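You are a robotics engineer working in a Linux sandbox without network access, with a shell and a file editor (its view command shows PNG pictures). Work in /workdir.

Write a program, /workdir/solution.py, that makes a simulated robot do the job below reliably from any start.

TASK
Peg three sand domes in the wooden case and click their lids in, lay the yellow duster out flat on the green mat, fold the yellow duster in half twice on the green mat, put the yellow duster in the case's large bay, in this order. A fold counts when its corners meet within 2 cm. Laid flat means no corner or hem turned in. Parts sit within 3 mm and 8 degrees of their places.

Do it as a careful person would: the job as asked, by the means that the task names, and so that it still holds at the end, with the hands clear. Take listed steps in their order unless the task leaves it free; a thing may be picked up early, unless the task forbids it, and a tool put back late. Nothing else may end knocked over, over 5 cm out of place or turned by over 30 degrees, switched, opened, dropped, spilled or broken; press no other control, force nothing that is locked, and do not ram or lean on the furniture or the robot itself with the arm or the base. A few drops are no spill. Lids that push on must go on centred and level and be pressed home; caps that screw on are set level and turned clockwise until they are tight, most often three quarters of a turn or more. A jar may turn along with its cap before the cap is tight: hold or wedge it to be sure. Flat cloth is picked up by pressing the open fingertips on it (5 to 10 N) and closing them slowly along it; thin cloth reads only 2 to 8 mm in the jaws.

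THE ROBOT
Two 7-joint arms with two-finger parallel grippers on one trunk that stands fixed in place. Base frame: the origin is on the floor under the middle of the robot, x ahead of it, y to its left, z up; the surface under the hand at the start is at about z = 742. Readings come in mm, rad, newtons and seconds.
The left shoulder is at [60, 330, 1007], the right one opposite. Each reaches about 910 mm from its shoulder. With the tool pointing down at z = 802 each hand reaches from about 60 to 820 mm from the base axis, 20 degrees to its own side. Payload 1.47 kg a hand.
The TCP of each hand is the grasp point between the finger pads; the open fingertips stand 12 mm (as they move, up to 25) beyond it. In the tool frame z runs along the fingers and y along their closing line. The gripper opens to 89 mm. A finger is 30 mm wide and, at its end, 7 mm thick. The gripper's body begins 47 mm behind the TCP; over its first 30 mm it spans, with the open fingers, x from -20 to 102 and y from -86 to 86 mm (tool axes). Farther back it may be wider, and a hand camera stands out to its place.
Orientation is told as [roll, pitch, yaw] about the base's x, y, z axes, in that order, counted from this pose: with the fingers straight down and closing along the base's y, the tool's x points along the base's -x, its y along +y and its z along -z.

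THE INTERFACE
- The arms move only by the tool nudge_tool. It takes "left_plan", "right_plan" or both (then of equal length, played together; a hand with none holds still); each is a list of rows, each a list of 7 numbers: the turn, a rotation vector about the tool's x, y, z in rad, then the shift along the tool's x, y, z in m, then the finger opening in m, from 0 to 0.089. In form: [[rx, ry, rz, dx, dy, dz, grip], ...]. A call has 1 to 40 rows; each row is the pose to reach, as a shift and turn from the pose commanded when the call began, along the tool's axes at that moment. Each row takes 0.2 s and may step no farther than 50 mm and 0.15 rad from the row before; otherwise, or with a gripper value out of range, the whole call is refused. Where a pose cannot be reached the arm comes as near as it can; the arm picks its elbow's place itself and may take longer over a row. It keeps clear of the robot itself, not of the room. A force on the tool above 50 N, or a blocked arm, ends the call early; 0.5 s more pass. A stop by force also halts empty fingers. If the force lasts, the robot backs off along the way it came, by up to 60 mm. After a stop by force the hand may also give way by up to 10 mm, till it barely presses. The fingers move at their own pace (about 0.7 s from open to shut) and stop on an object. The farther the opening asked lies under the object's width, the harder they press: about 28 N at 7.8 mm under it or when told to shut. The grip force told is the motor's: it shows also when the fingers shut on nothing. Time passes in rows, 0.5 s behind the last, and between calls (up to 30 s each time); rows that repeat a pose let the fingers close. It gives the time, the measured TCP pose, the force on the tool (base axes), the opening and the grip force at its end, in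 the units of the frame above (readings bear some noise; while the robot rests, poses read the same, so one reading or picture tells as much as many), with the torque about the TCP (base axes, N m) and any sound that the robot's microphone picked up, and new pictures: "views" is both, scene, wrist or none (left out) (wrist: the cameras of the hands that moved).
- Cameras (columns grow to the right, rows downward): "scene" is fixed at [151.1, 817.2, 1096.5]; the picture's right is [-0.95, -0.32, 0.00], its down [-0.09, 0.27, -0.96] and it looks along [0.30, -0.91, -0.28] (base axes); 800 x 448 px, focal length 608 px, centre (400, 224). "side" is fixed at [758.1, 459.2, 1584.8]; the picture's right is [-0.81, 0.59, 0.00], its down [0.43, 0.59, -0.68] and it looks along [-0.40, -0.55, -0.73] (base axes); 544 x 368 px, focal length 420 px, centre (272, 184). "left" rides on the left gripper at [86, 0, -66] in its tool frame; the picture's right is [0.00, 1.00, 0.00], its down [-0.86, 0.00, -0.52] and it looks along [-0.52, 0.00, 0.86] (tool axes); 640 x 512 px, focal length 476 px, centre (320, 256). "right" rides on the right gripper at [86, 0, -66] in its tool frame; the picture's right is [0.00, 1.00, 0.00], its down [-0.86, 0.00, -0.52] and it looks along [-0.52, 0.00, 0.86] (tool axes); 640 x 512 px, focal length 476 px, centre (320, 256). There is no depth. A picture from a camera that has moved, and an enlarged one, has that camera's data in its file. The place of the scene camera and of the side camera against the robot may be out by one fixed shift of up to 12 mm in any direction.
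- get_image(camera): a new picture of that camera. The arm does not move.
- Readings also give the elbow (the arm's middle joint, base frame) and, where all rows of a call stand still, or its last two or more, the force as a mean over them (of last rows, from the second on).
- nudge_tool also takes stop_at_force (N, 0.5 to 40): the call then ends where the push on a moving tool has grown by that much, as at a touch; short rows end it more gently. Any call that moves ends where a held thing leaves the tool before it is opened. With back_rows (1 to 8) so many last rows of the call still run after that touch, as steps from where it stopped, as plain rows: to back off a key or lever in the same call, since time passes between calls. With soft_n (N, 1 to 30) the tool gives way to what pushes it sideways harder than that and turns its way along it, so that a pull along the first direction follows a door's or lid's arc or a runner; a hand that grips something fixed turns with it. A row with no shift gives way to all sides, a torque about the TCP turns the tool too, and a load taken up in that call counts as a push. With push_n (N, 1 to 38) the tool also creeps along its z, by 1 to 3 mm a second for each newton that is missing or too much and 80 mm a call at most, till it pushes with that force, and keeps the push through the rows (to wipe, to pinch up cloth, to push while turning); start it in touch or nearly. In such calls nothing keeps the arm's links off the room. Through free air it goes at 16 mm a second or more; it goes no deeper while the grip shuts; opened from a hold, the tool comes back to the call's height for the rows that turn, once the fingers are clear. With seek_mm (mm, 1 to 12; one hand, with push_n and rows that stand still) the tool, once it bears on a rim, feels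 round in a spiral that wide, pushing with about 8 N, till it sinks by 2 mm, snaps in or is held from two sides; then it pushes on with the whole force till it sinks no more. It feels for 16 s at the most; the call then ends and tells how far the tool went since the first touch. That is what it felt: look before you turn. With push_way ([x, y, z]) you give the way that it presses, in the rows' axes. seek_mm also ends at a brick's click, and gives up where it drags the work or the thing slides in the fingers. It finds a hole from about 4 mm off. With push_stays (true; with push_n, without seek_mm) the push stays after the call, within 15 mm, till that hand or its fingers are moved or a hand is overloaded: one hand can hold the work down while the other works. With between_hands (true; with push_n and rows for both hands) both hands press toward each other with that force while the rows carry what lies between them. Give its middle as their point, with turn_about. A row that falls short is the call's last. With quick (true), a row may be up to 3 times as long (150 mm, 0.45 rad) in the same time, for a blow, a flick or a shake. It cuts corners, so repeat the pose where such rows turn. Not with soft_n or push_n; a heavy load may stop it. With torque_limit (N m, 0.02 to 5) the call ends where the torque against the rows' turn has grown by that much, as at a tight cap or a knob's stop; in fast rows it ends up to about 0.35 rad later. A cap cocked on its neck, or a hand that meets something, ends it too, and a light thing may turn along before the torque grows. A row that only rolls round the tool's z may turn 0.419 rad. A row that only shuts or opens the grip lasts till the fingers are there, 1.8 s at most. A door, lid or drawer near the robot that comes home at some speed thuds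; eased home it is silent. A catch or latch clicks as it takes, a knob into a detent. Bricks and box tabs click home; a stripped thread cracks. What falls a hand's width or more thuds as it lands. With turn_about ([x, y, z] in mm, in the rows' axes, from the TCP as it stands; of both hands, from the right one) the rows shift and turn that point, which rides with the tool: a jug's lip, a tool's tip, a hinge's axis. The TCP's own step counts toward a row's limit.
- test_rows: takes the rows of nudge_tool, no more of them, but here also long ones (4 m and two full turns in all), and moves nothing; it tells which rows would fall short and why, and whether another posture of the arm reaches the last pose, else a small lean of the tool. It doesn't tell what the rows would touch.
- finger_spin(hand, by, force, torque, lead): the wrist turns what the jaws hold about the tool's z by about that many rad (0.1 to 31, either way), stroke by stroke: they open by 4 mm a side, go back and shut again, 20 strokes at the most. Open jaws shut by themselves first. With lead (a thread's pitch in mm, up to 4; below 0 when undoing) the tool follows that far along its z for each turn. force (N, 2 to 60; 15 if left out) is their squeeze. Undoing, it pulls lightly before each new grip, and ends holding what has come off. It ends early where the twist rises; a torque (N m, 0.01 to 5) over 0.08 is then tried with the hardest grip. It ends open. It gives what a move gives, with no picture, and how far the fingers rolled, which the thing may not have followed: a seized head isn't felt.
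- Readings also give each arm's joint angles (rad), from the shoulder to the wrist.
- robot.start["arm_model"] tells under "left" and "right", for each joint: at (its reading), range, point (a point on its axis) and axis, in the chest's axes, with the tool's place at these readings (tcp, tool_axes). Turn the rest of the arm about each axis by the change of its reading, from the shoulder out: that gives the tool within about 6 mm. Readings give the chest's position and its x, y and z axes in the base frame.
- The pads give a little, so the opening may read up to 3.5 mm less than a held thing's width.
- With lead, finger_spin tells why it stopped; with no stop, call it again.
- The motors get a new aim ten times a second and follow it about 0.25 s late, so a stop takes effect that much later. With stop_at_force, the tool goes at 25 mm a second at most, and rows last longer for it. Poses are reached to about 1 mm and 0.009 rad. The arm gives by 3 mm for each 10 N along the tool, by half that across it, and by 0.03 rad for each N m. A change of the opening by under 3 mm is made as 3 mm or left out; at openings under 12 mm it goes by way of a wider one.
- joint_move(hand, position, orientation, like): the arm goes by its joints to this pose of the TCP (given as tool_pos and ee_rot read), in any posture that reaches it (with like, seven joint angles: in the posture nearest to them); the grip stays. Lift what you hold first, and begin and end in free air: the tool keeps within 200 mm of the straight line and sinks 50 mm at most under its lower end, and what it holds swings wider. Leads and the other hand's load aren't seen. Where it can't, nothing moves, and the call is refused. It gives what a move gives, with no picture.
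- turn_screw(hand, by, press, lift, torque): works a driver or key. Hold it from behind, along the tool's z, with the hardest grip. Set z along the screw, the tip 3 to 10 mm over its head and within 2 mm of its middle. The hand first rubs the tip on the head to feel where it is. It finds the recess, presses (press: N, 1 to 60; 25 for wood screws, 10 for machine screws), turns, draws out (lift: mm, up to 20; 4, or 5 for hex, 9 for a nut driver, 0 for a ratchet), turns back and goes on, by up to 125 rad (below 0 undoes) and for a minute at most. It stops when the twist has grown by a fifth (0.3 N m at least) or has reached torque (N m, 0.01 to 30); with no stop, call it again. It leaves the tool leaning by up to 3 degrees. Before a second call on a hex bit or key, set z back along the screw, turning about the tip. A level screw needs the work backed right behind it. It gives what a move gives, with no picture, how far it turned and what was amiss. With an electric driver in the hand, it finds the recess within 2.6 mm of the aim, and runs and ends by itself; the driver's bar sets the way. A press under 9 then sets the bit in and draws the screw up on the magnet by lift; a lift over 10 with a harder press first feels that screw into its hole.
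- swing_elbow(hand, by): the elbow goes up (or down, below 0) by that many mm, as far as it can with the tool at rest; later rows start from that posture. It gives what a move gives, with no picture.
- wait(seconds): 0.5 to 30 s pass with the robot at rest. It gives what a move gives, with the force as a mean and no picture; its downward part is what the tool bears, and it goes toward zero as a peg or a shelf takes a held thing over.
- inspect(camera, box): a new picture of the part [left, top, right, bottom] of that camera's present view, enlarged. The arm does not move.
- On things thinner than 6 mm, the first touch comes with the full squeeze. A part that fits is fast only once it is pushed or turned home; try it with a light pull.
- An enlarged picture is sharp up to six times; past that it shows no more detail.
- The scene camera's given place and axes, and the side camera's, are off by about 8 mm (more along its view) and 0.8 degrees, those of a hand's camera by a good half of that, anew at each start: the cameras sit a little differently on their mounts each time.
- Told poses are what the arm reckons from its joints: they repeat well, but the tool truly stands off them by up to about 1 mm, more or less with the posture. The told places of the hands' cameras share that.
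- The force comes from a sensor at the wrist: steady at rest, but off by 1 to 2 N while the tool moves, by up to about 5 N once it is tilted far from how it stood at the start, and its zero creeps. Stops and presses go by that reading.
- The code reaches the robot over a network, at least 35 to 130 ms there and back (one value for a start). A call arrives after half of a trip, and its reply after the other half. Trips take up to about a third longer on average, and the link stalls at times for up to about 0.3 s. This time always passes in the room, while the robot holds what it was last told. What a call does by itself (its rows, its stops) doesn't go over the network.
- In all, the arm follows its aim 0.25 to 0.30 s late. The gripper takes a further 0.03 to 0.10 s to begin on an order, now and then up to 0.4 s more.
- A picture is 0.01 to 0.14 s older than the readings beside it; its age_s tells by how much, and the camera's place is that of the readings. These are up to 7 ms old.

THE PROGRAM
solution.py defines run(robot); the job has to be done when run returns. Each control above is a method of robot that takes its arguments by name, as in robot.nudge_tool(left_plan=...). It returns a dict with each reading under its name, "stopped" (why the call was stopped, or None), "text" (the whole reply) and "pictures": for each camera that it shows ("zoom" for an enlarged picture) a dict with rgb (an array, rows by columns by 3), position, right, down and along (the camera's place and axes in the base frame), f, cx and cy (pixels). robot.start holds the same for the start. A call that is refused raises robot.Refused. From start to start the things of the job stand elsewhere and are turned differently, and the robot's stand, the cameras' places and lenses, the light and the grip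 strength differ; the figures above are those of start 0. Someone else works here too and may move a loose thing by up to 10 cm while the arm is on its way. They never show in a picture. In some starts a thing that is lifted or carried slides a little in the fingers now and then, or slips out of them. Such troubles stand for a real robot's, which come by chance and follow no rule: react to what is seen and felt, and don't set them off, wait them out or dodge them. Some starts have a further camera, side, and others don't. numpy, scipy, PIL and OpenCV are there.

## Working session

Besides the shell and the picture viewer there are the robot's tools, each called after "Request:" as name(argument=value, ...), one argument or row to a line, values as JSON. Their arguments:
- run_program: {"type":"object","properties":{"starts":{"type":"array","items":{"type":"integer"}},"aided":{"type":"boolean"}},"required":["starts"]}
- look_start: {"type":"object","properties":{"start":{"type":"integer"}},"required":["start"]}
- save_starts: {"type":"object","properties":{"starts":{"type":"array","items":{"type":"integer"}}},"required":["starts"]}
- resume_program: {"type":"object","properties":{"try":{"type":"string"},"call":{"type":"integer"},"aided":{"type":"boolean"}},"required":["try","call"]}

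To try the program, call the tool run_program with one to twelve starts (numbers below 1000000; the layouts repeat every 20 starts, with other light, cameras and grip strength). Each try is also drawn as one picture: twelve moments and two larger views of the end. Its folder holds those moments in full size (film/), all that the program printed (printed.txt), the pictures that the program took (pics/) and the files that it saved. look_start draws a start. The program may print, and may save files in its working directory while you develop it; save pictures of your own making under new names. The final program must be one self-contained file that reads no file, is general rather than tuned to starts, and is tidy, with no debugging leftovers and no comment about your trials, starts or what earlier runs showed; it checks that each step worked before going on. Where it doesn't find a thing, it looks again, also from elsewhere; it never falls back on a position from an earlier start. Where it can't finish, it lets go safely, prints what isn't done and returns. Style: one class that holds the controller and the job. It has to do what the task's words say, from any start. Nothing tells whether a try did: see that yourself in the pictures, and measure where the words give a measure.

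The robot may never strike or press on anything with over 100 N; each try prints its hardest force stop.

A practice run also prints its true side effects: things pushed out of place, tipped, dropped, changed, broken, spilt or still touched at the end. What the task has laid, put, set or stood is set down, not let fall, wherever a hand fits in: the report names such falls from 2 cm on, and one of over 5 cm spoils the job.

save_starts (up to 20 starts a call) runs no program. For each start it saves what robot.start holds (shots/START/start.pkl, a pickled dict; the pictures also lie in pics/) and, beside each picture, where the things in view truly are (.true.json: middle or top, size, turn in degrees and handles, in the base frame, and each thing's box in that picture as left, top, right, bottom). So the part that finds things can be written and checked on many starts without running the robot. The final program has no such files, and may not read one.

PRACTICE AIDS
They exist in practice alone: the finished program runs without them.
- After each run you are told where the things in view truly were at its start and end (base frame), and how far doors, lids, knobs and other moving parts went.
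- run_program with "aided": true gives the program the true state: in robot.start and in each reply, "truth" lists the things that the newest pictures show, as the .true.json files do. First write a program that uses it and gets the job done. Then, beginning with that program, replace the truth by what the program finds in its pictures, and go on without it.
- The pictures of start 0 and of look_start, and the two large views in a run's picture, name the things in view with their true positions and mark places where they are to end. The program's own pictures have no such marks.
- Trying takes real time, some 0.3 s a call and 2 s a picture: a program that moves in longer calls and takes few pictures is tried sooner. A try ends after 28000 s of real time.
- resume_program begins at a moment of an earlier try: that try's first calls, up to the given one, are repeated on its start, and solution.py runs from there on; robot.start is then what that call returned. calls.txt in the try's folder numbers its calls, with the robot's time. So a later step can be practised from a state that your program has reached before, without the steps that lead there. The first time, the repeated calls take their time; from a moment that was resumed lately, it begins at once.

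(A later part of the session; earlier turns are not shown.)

```bash
cd /workdir; ls runs | tail -14; wc -l src/*.py; for s in 140 142 144 151 153 156 159; do echo "== $s"; grep -E "GAPS|FOLDED|FINISHED" runs/054_start$s/log.txt | cut -c1-200 | head -20; done
```

```text
052_start104
053_start104
054_start140
054_start142
054_start144
054_start146
054_start148
054_start151
054_start153
054_start154
054_start155
054_start156
054_start158
054_start159
   153 src/a_head.py
    26 src/a_solid.py
     3 src/b_job.py
   295 src/b_motion.py
   116 src/c_fit.py
   143 src/c_vision.py
   192 src/d_0survey.py
   332 src/d_1parts.py
   517 src/e_cloth.py
   328 src/e_fold.py
    21 src/f_job.py
    22 src/x_cloth.py
    88 src/x_flip.py
    26 src/x_fold.py
    12 src/x_full.py
    52 src/x_grip.py
    18 src/x_parts.py
    47 src/x_pinch.py
    17 src/x_res.py
    13 src/x_run.py
     8 src/x_scoop.py
     7 src/x_stroke.py
    42 src/x_survey.py
    31 src/x_touch.py
     2 src/y_state.py
    74 src/z_debug.py
  2585 total
== 140
 669.8 GAPS released [[-160, -10, 1], [150, 10, 1], [162, 4, 3], [-152, -4, 7]] near [12.0, 14.0, 14.0, 12.0] max 321
 673.5 FOLDED fold1 off 5.6 [312. 165.] over [3.0, 3.0, 5.0, -1.0] wavy 3 blunt [6.0, 3.0, 3.0, 4.0] skew 1 rucks 0
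 673.5 GAPS fold1 [[-160, -10, 1], [150, 10, 1], [162, 4, 3], [-152, -4, 7]] near [12.0, 14.0, 14.0, 12.0] max 321
 717.6 GAPS freed [[-8, 15, 14], [-2, -4, 1], [12, -10, 3], [-2, 0, 3]] near [20.0, 4.0, 14.0, 4.0] max 34
 723.0 GAPS freed [[-5, 8, 14], [-4, 2, 1], [9, -4, 3], [0, -6, 4]] near [15.0, 9.0, 9.0, 9.0] max 22
 731.5 FOLDED raw off 10.2 [156. 165.] over [-3.0, 6.0, 1.0, 5.0] wavy 9 blunt [3.0, 3.0, 2.0, 10.0] skew 5 rucks 48
 731.5 GAPS raw [[-5, 8, 14], [-4, 2, 1], [9, -4, 3], [0, -6, 4]] near [15.0, 9.0, 9.0, 9.0] max 22
 746.1 FOLDED slid off 9.6 [156. 165.] over [-0.0, 8.0, 2.0, 5.0] wavy 8 blunt [2.0, 3.0, 3.0, 10.0] skew 2 rucks 188
 746.1 GAPS slid [[-6, 8, 15], [-4, 2, 1], [10, -5, 3], [0, -4, 4]] near [15.0, 7.0, 10.0, 7.0] max 23
 769.7 FOLDED fold2 off 11.7 [156. 165.] over [2.0, 6.0, 2.0, 8.0] wavy 9 blunt [2.0, 2.0, 12.0, 2.0] skew 6 rucks 0
 769.7 GAPS fold2 [[-5, 8, 6], [-4, 1, 1], [9, -5, 3], [-1, -3, 4]] near [9.0, 6.0, 10.0, 6.0] max 19
 811.4 GAPS freed [[15, 35, 7], [-65, -84, 7], [28, 22, 9], [21, 28, 10]] near [10.0, 141.0, 9.0, 9.0] max 143
 816.1 FOLDED bay0 off 17.3 [156. 165.] over [-13.0, -1.0, 4.0, 7.0] wavy 6 blunt [2.0, 3.0, 5.0, 2.0] skew 4 rucks 110
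 816.1 GAPS bay0 [[15, 35, 7], [-65, -84, 7], [28, 22, 9], [21, 28, 10]] near [10.0, 141.0, 9.0, 9.0] max 143
 829.1 FOLDED bay off 13.6 [156. 165.] over [-10.0, 4.0, 4.0, 17.0] wavy 8 blunt [0.0, 3.0, 11.0, 1.0] skew 5 rucks 93
 829.1 GAPS bay [[16, 40, 9], [-67, -87, 7], [29, 20, 8], [22, 27, 11]] near [14.0, 144.0, 10.0, 10.0] max 152
 832.3 FINISHED
 832.3 GAPS final [[16, 40, 9], [-67, -87, 7], [29, 20, 8], [22, 27, 11]] near [14.0, 144.0, 10.0, 10.0] max 152
1066.1 GAPS released [[-176, -4, 1], [-140, -14, 4], [160, 6, 1], [156, 12, 1]] near [37.0, 37.0, 7.0, 7.0] max 337
1070.5 FOLDED fold1 off 9.9 [330. 156.] over [4.0, 1.0, 5.0, -1.0] wavy 8 blunt [3.0, 10.0, 3.0, 6.0] skew 1 rucks 128
== 142
 799.6 GAPS released [[-154, 9, 5], [154, -8, 9], [156, -5, 1], [-156, 4, 3]] near [6.0, 9.0, 9.0, 6.0] max 312
 803.5 FOLDED fold1 off 9.0 [312. 165.] over [-3.0, -1.0, 6.0, -2.0] wavy 4 blunt [3.0, 3.0, 3.0, 1.0] skew 4 rucks 0
 803.5 GAPS fold1 [[-154, 9, 5], [154, -8, 9], [156, -5, 1], [-156, 4, 3]] near [6.0, 9.0, 9.0, 6.0] max 312
 850.1 GAPS freed [[1, 17, 29], [7, 5, 9], [9, 7, 1], [-17, -29, 37]] near [24.0, 8.0, 8.0, 50.0] max 57
 856.0 GAPS freed [[11, -8, 12], [-5, 3, 8], [-3, 4, 1], [-2, 0, 13]] near [15.0, 7.0, 7.0, 7.0] max 21
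 865.9 FOLDED raw off 21.8 [156. 165.] over [9.0, 8.0, -12.0, 2.0] wavy 9 blunt [3.0, 1.0, 11.0, 6.0] skew 4 rucks 326
 865.9 GAPS raw [[11, -8, 12], [-5, 3, 8], [-3, 4, 1], [-2, 0, 13]] near [15.0, 7.0, 7.0, 7.0] max 21
 882.7 FOLDED slid off 17.8 [156. 165.] over [9.0, 11.0, -9.0, 4.0] wavy 10 blunt [5.0, 0.0, 12.0, 5.0] skew 3 rucks 567
 882.7 GAPS slid [[12, -8, 13], [-6, 2, 8], [-2, 4, 1], [-4, 2, 11]] near [19.0, 4.0, 8.0, 4.0] max 22
 906.9 FOLDED fold2 off 15.1 [156. 165.] over [11.0, 8.0, 0.0, 3.0] wavy 12 blunt [5.0, 3.0, 15.0, 3.0] skew 5 rucks 165
 906.9 GAPS fold2 [[12, -13, 6], [-4, 3, 7], [-2, 4, 1], [-6, 5, 7]] near [23.0, 2.0, 6.0, 2.0] max 25
 951.5 GAPS freed [[10, 0, 9], [-3, 0, 12], [-6, 0, 7], [-1, 0, 17]] near [13.0, 5.0, 6.0, 5.0] max 16
 955.0 FOLDED bay0 off 12.9 [156. 165.] over [2.0, 1.0, 2.0, 4.0] wavy 13 blunt [2.0, 12.0, 4.0, 2.0] skew 2 rucks 168
 955.0 GAPS bay0 [[10, 0, 9], [-3, 0, 12], [-6, 0, 7], [-1, 0, 17]] near [13.0, 5.0, 6.0, 5.0] max 16
 969.5 FOLDED bay off 11.3 [156. 165.] over [5.0, 3.0, 2.0, 8.0] wavy 11 blunt [2.0, 11.0, 6.0, 2.0] skew 2 rucks 212
 969.5 GAPS bay [[12, -1, 10], [-2, 0, 11], [-6, -1, 7], [-2, 3, 15]] near [14.0, 5.0, 6.0, 5.0] max 18
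 972.9 FINISHED
 972.9 GAPS final [[12, -1, 10], [-2, 0, 11], [-6, -1, 7], [-2, 3, 15]] near [14.0, 5.0, 6.0, 5.0] max 18
== 144
 587.3 GAPS released [[152, 7, 3], [-159, -5, 1], [-151, -5, 4], [157, 2, 4]] near [7.0, 9.0, 9.0, 7.0] max 316
 594.0 FOLDED fold1 off 7.1 [312. 165.] over [1.0, 3.0, 8.0, -3.0] wavy 5 blunt [5.0, 6.0, 3.0, 4.0] skew 4 rucks 0
 594.0 GAPS fold1 [[152, 7, 3], [-159, -5, 1], [-151, -5, 4], [157, 2, 3]] near [7.0, 9.0, 9.0, 7.0] max 316
 651.8 GAPS freed [[2, 0, 2], [-7, -8, 25], [2, 10, 7], [3, -3, 4]] near [4.0, 24.0, 11.0, 4.0] max 27
 657.1 GAPS freed [[-2, 8, 3], [-4, -14, 23], [6, 2, 12], [0, 6, 4]] near [2.0, 21.0, 11.0, 2.0] max 30
 665.9 FOLDED raw off 6.0 [156. 165.] over [-4.0, 4.0, 2.0, 2.0] wavy 4 blunt [4.0, 2.0, 5.0, 2.0] skew 2 rucks 148
 665.9 GAPS raw [[-2, 8, 3], [-4, -14, 23], [6, 2, 12], [0, 6, 4]] near [2.0, 21.0, 11.0, 2.0] max 30
 680.6 FOLDED slid off 8.4 [156. 165.] over [-5.0, 4.0, 4.0, 5.0] wavy 4 blunt [2.0, 4.0, 3.0, 5.0] skew 4 rucks 231
 680.6 GAPS slid [[-2, 7, 3], [-3, -14, 23], [5, 2, 12], [-1, 5, 4]] near [2.0, 21.0, 10.0, 2.0] max 29
 703.2 FOLDED fold2 off 5.8 [156. 165.] over [-2.0, 4.0, 3.0, 4.0] wavy 3 blunt [2.0, 4.0, 3.0, 4.0] skew 2 rucks 45
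 703.2 GAPS fold2 [[-2, 6, 2], [-2, -12, 15], [6, 2, 9], [-2, 4, 3]] near [2.0, 17.0, 10.0, 2.0] max 23
 755.2 GAPS freed [[4, -1, 8], [-4, -5, 25], [0, 5, 9], [0, 2, 7]] near [5.0, 19.0, 4.0, 4.0] max 20
 759.2 FOLDED bay0 off 14.4 [156. 165.] over [-12.0, 2.0, 2.0, 4.0] wavy 3 blunt [3.0, 2.0, 1.0, 1.0] skew 1 rucks 0
 759.2 GAPS bay0 [[4, -1, 8], [-4, -5, 25], [0, 5, 9], [0, 2, 7]] near [5.0, 19.0, 4.0, 4.0] max 20
 772.3 FOLDED bay off 9.9 [156. 165.] over [-8.0, 2.0, 0.0, 6.0] wavy 2 blunt [2.0, 1.0, 1.0, 1.0] skew 5 rucks 0
 772.3 GAPS bay [[3, -1, 9], [-6, -6, 21], [3, 5, 10], [-1, 3, 9]] near [6.0, 16.0, 5.0, 5.0] max 18
 775.4 FINISHED
 775.4 GAPS final [[3, -1, 9], [-6, -6, 21], [3, 5, 10], [-1, 3, 9]] near [6.0, 16.0, 5.0, 5.0] max 18
1316.5 GAPS released [[-161, 3, 1], [149, -1, 4], [157, 0, 4], [-146, -3, 7]] near [17.0, 8.0, 8.0, 17.0] max 318
1320.8 FOLDED fold1 off 16.3 [312. 165.] over [2.0, -8.0, 5.0, -14.0] wavy 8 blunt [2.0, 1.0, 2.0, 9.0] skew 5 rucks 1151
== 151
 691.3 GAPS released [[164, -18, 3], [164, -17, 1], [-164, 22, 1], [-164, 14, 4]] near [2.0, 2.0, 9.0, 9.0] max 331
 695.1 FOLDED fold1 off 8.5 [330. 156.] over [-2.0, 1.0, 6.0, -3.0] wavy 4 blunt [3.0, 4.0, 4.0, 1.0] skew 1 rucks 0
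 695.1 GAPS fold1 [[164, -18, 3], [164, -17, 1], [-164, 22, 1], [-164, 14, 4]] near [2.0, 2.0, 9.0, 9.0] max 331
 757.0 GAPS freed [[4, 4, 3], [4, 7, 1], [-4, -5, 33], [-4, -5, 28]] near [4.0, 4.0, 5.0, 5.0] max 35
 762.5 GAPS freed [[1, 11, 3], [1, 14, 1], [-1, -12, 27], [-1, -12, 23]] near [4.0, 4.0, 4.0, 4.0] max 37
 772.1 FOLDED raw off 10.2 [165. 156.] over [-7.0, 3.0, 3.0, -2.0] wavy 7 blunt [4.0, 2.0, 3.0, 2.0] skew 6 rucks 387
 772.1 GAPS raw [[1, 11, 3], [1, 14, 1], [-1, -12, 27], [-1, -12, 23]] near [4.0, 4.0, 4.0, 4.0] max 37
 786.8 FOLDED slid off 9.3 [165. 156.] over [-5.0, 3.0, 4.0, -2.0] wavy 4 blunt [1.0, 3.0, 2.0, 2.0] skew 2 rucks 439
 786.8 GAPS slid [[0, 9, 3], [-1, 12, 1], [0, -10, 25], [2, -11, 21]] near [4.0, 4.0, 5.0, 5.0] max 33
 811.5 FOLDED fold2 off 6.9 [165. 156.] over [-4.0, 1.0, 3.0, 4.0] wavy 5 blunt [1.0, 3.0, 6.0, 3.0] skew 2 rucks 0
 811.5 GAPS fold2 [[-1, 5, 3], [-2, 7, 1], [0, -6, 11], [3, -7, 9]] near [3.0, 3.0, 4.0, 4.0] max 17
 862.3 GAPS freed [[12, -5, 9], [-20, -2, 7], [0, 9, 24], [9, -3, 15]] near [7.0, 28.0, 17.0, 7.0] max 32
 866.3 FOLDED bay0 off 13.7 [165. 156.] over [-11.0, -3.0, 3.0, 9.0] wavy 8 blunt [2.0, 3.0, 6.0, 2.0] skew 10 rucks 0
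 866.3 GAPS bay0 [[12, -5, 9], [-20, -2, 7], [0, 9, 24], [9, -3, 15]] near [7.0, 28.0, 17.0, 7.0] max 32
 880.6 FOLDED bay off 18.9 [165. 156.] over [-0.0, -3.0, 1.0, 16.0] wavy 10 blunt [1.0, 2.0, 15.0, 2.0] skew 16 rucks 0
 880.6 GAPS bay [[14, 0, 12], [-22, -14, 7], [-4, 16, 18], [12, 0, 15]] near [4.0, 37.0, 22.0, 4.0] max 40
 883.8 FINISHED
 883.8 GAPS final [[14, 0, 12], [-22, -14, 7], [-4, 16, 18], [12, 0, 15]] near [4.0, 37.0, 22.0, 4.0] max 40
1138.6 GAPS released [[-131, 4, 1], [-176, -11, 16], [149, 8, 1], [158, -2, 9]] near [50.0, 50.0, 16.0, 16.0] max 334
1142.3 FOLDED fold1 off 19.4 [330. 156.] over [10.0, -12.0, -10.0, 3.0] wavy 13 blunt [4.0, 12.0, 18.0, 10.0] skew 17 rucks 266
== 153
 593.1 GAPS released [[-122, -6, 27], [-184, -5, 11], [139, 9, 1], [166, 2, 1]] near [64.0, 64.0, 28.0, 28.0] max 350
 596.8 FOLDED fold1 off 12.1 [330. 156.] over [16.0, -8.0, 4.0, -3.0] wavy 7 blunt [3.0, 6.0, 4.0, 7.0] skew 5 rucks 1023
 596.8 GAPS fold1 [[-122, -6, 27], [-184, -5, 11], [139, 9, 1], [166, 2, 1]] near [64.0, 64.0, 28.0, 28.0] max 350
 611.7 FOLDED fold1 off 9.4 [330. 156.] over [13.0, -7.0, 7.0, -0.0] wavy 5 blunt [4.0, 6.0, 4.0, 5.0] skew 5 rucks 153
 611.7 GAPS fold1 [[-142, 6, 29], [-174, 13, 11], [146, -6, 1], [170, -13, 1]] near [38.0, 38.0, 24.0, 24.0] max 345
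 629.5 FOLDED fold1 off 11.1 [330. 156.] over [5.0, -7.0, 1.0, 4.0] wavy 8 blunt [1.0, 7.0, 2.0, 6.0] skew 16 rucks 64
 629.5 GAPS fold1 [[-142, 9, 34], [-174, 13, 6], [149, -11, 1], [166, -11, 1]] near [43.0, 43.0, 17.0, 17.0] max 341
 853.4 GAPS released [[168, -8, 2], [160, -4, 1], [-171, 6, 7], [-157, 6, 3]] near [9.0, 9.0, 15.0, 15.0] max 339
 857.1 FOLDED fold1 off 4.8 [330. 156.] over [4.0, 0.0, 5.0, -1.0] wavy 3 blunt [4.0, 2.0, 5.0, 3.0] skew 1 rucks 0
 857.1 GAPS fold1 [[168, -8, 2], [160, -4, 1], [-171, 6, 7], [-157, 6, 3]] near [9.0, 9.0, 15.0, 15.0] max 339
 922.5 GAPS freed [[5, -1, 6], [-3, 4, 1], [-4, -3, 22], [2, -1, 17]] near [11.0, 11.0, 8.0, 8.0] max 22
 927.8 GAPS freed [[2, 6, 6], [-6, 11, 1], [-2, -7, 16], [6, -11, 17]] near [11.0, 11.0, 9.0, 9.0] max 29
 936.6 FOLDED raw off 7.5 [165. 156.] over [-2.0, 4.0, 2.0, -4.0] wavy 4 blunt [4.0, 0.0, 4.0, 3.0] skew 6 rucks 365
 936.6 GAPS raw [[2, 6, 6], [-6, 11, 1], [-2, -7, 16], [6, -11, 17]] near [11.0, 11.0, 9.0, 9.0] max 29
 951.1 FOLDED slid off 6.8 [165. 156.] over [-1.0, 4.0, 3.0, -2.0] wavy 3 blunt [3.0, 1.0, 3.0, 2.0] skew 4 rucks 375
 951.1 GAPS slid [[2, 6, 6], [-5, 10, 1], [-3, -7, 14], [6, -10, 16]] near [9.0, 9.0, 10.0, 10.0] max 27
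 974.3 FOLDED fold2 off 6.2 [165. 156.] over [-1.0, 4.0, 4.0, -2.0] wavy 3 blunt [4.0, 2.0, 3.0, 1.0] skew 5 rucks 380
 974.3 GAPS fold2 [[0, 6, 4], [-8, 10, 1], [2, -8, 7], [6, -8, 5]] near [10.0, 10.0, 5.0, 5.0] max 24
1020.9 GAPS freed [[1, 3, 9], [3, -1, 7], [-5, 2, 14], [2, -3, 9]] near [5.0, 3.0, 8.0, 3.0] max 11
1024.8 FOLDED bay0 off 14.8 [165. 156.] over [-8.0, 1.0, 6.0, -3.0] wavy 3 blunt [3.0, 4.0, 2.0, 2.0] skew 0 rucks 279
== 156
 710.0 GAPS released [[-139, 13, 3], [139, -15, 4], [154, -19, 1], [-155, 22, 1]] near [18.0, 16.0, 16.0, 18.0] max 312
 714.3 FOLDED fold1 off 10.1 [312. 165.] over [-4.0, 2.0, 6.0, -5.0] wavy 7 blunt [8.0, 5.0, 3.0, 1.0] skew 4 rucks 335
 714.3 GAPS fold1 [[-139, 13, 3], [139, -15, 4], [154, -19, 1], [-155, 22, 1]] near [18.0, 16.0, 16.0, 18.0] max 312
 729.2 FOLDED fold1 off 5.9 [312. 165.] over [-1.0, 1.0, 5.0, -3.0] wavy 6 blunt [5.0, 6.0, 3.0, 1.0] skew 5 rucks 0
 729.2 GAPS fold1 [[-153, 25, 1], [142, -23, 4], [158, -27, 1], [-148, 26, 1]] near [5.0, 17.0, 17.0, 5.0] max 315
1034.3 GAPS released [[-176, 5, 2], [-143, -10, 3], [162, -1, 3], [157, 5, 1]] near [36.0, 36.0, 8.0, 8.0] max 338
1038.0 FOLDED fold1 off 4.8 [330. 156.] over [3.0, -1.0, 8.0, -2.0] wavy 3 blunt [3.0, 5.0, 3.0, 1.0] skew 6 rucks 337
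1038.0 GAPS fold1 [[-176, 5, 2], [-143, -10, 3], [162, -1, 3], [157, 5, 1]] near [36.0, 36.0, 8.0, 8.0] max 338
1052.5 FOLDED fold1 off 4.6 [330. 156.] over [3.0, 0.0, 6.0, -1.0] wavy 4 blunt [4.0, 5.0, 3.0, 1.0] skew 3 rucks 0
1052.5 GAPS fold1 [[-169, 19, 1], [-158, 14, 3], [166, -20, 3], [160, -14, 1]] near [12.0, 12.0, 9.0, 9.0] max 337
1107.9 GAPS freed [[-3, 1, 35], [-6, 2, 25], [8, -5, 4], [2, 3, 1]] near [10.0, 10.0, 10.0, 10.0] max 34
1113.4 GAPS freed [[2, -5, 27], [-2, -6, 17], [3, 1, 3], [-3, 9, 1]] near [11.0, 11.0, 10.0, 10.0] max 30
1123.0 FOLDED raw off 10.3 [165. 156.] over [-4.0, 8.0, 1.0, -2.0] wavy 4 blunt [4.0, 2.0, 4.0, 4.0] skew 3 rucks 162
1123.0 GAPS raw [[2, -5, 27], [-2, -6, 17], [3, 1, 3], [-3, 9, 1]] near [11.0, 11.0, 10.0, 10.0] max 30
1137.1 FOLDED slid off 10.2 [165. 156.] over [-3.0, 9.0, 2.0, -1.0] wavy 3 blunt [3.0, 3.0, 3.0, 4.0] skew 1 rucks 240
1137.1 GAPS slid [[2, -5, 27], [-2, -6, 17], [4, 2, 3], [-4, 8, 1]] near [10.0, 10.0, 9.0, 9.0] max 29
1161.8 FOLDED fold2 off 5.7 [165. 156.] over [0.0, 5.0, 3.0, 4.0] wavy 5 blunt [3.0, 2.0, 3.0, 6.0] skew 3 rucks 0
1161.8 GAPS fold2 [[-2, 5, 10], [1, -5, 9], [5, -3, 3], [-3, 4, 1]] near [9.0, 7.0, 7.0, 9.0] max 13
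1218.9 GAPS freed [[0, 6, 26], [-3, 2, 25], [6, -4, 16], [-3, -4, 7]] near [5.0, 5.0, 13.0, 13.0] max 21
1222.1 FOLDED bay0 off 15.1 [165. 156.] over [-12.0, 2.0, 3.0, 7.0] wavy 4 blunt [1.0, 3.0, 5.0, 0.0] skew 3 rucks 0
== 159
 550.7 GAPS released [[165, -14, 1], [165, -12, 7], [-164, 15, 4], [-167, 10, 1]] near [6.0, 6.0, 7.0, 7.0] max 333
 554.4 FOLDED fold1 off 14.6 [330. 156.] over [-2.0, -1.0, 12.0, 0.0] wavy 3 blunt [4.0, 5.0, 2.0, 2.0] skew 0 rucks 0
 554.4 GAPS fold1 [[165, -14, 1], [165, -12, 7], [-164, 15, 4], [-167, 10, 1]] near [6.0, 6.0, 7.0, 7.0] max 333
 678.9 GAPS released [[156, -1, 7], [-150, 0, 2], [-158, -2, 1], [152, 2, 1]] near [8.0, 7.0, 7.0, 8.0] max 314
 682.6 FOLDED fold1 off 7.2 [312. 165.] over [-1.0, 2.0, 6.0, -1.0] wavy 3 blunt [4.0, 4.0, 3.0, 3.0] skew 7 rucks 0
 682.6 GAPS fold1 [[156, -1, 7], [-150, 0, 2], [-158, -2, 1], [152, 2, 1]] near [8.0, 7.0, 7.0, 8.0] max 314
 732.4 GAPS freed [[4, -4, 12], [5, 0, 14], [-8, 4, 29], [-2, 1, 1]] near [5.0, 5.0, 20.0, 13.0] max 29
 737.7 GAPS freed [[-2, 6, 8], [12, -11, 14], [0, -6, 29], [-10, 11, 1]] near [12.0, 20.0, 20.0, 12.0] max 34
 746.7 FOLDED raw off 12.1 [156. 165.] over [-1.0, 7.0, -2.0, -3.0] wavy 10 blunt [6.0, 2.0, 12.0, 2.0] skew 15 rucks 258
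 746.7 GAPS raw [[-2, 6, 8], [12, -11, 14], [0, -6, 29], [-10, 11, 1]] near [12.0, 20.0, 20.0, 12.0] max 34
 761.6 FOLDED slid off 10.4 [156. 165.] over [-2.0, 7.0, 1.0, -3.0] wavy 5 blunt [2.0, 5.0, 1.0, 7.0] skew 8 rucks 53
 761.6 GAPS slid [[-3, 4, 8], [11, -11, 14], [2, -3, 20], [-11, 9, 1]] near [12.0, 13.0, 13.0, 12.0] max 32
 784.2 FOLDED fold2 off 8.4 [156. 165.] over [2.0, 7.0, -0.0, 3.0] wavy 6 blunt [4.0, 1.0, 8.0, 2.0] skew 8 rucks 0
 784.2 GAPS fold2 [[-4, 6, 6], [10, -11, 8], [4, -5, 16], [-12, 11, 1]] near [11.0, 12.0, 12.0, 11.0] max 32
 828.3 GAPS freed [[7, 24, 7], [23, 24, 11], [19, 36, 15], [-49, -84, 7]] near [16.0, 13.0, 13.0, 122.0] max 138
 832.0 FOLDED bay0 off 34.2 [156. 165.] over [-22.0, 7.0, 12.0, 6.0] wavy 13 blunt [4.0, 15.0, 3.0, 4.0] skew 10 rucks 55
 832.0 GAPS bay0 [[7, 24, 7], [23, 24, 11], [19, 36, 15], [-49, -84, 7]] near [16.0, 13.0, 13.0, 122.0] max 138
 844.3 FOLDED bay off 16.1 [156. 165.] over [-9.0, 8.0, 8.0, 12.0] wavy 12 blunt [4.0, 11.0, 7.0, 2.0] skew 6 rucks 38
 844.3 GAPS bay [[22, 18, 7], [24, 26, 16], [14, 40, 14], [-58, -83, 7]] near [12.0, 12.0, 17.0, 129.0] max 143
 847.5 FINISHED
```

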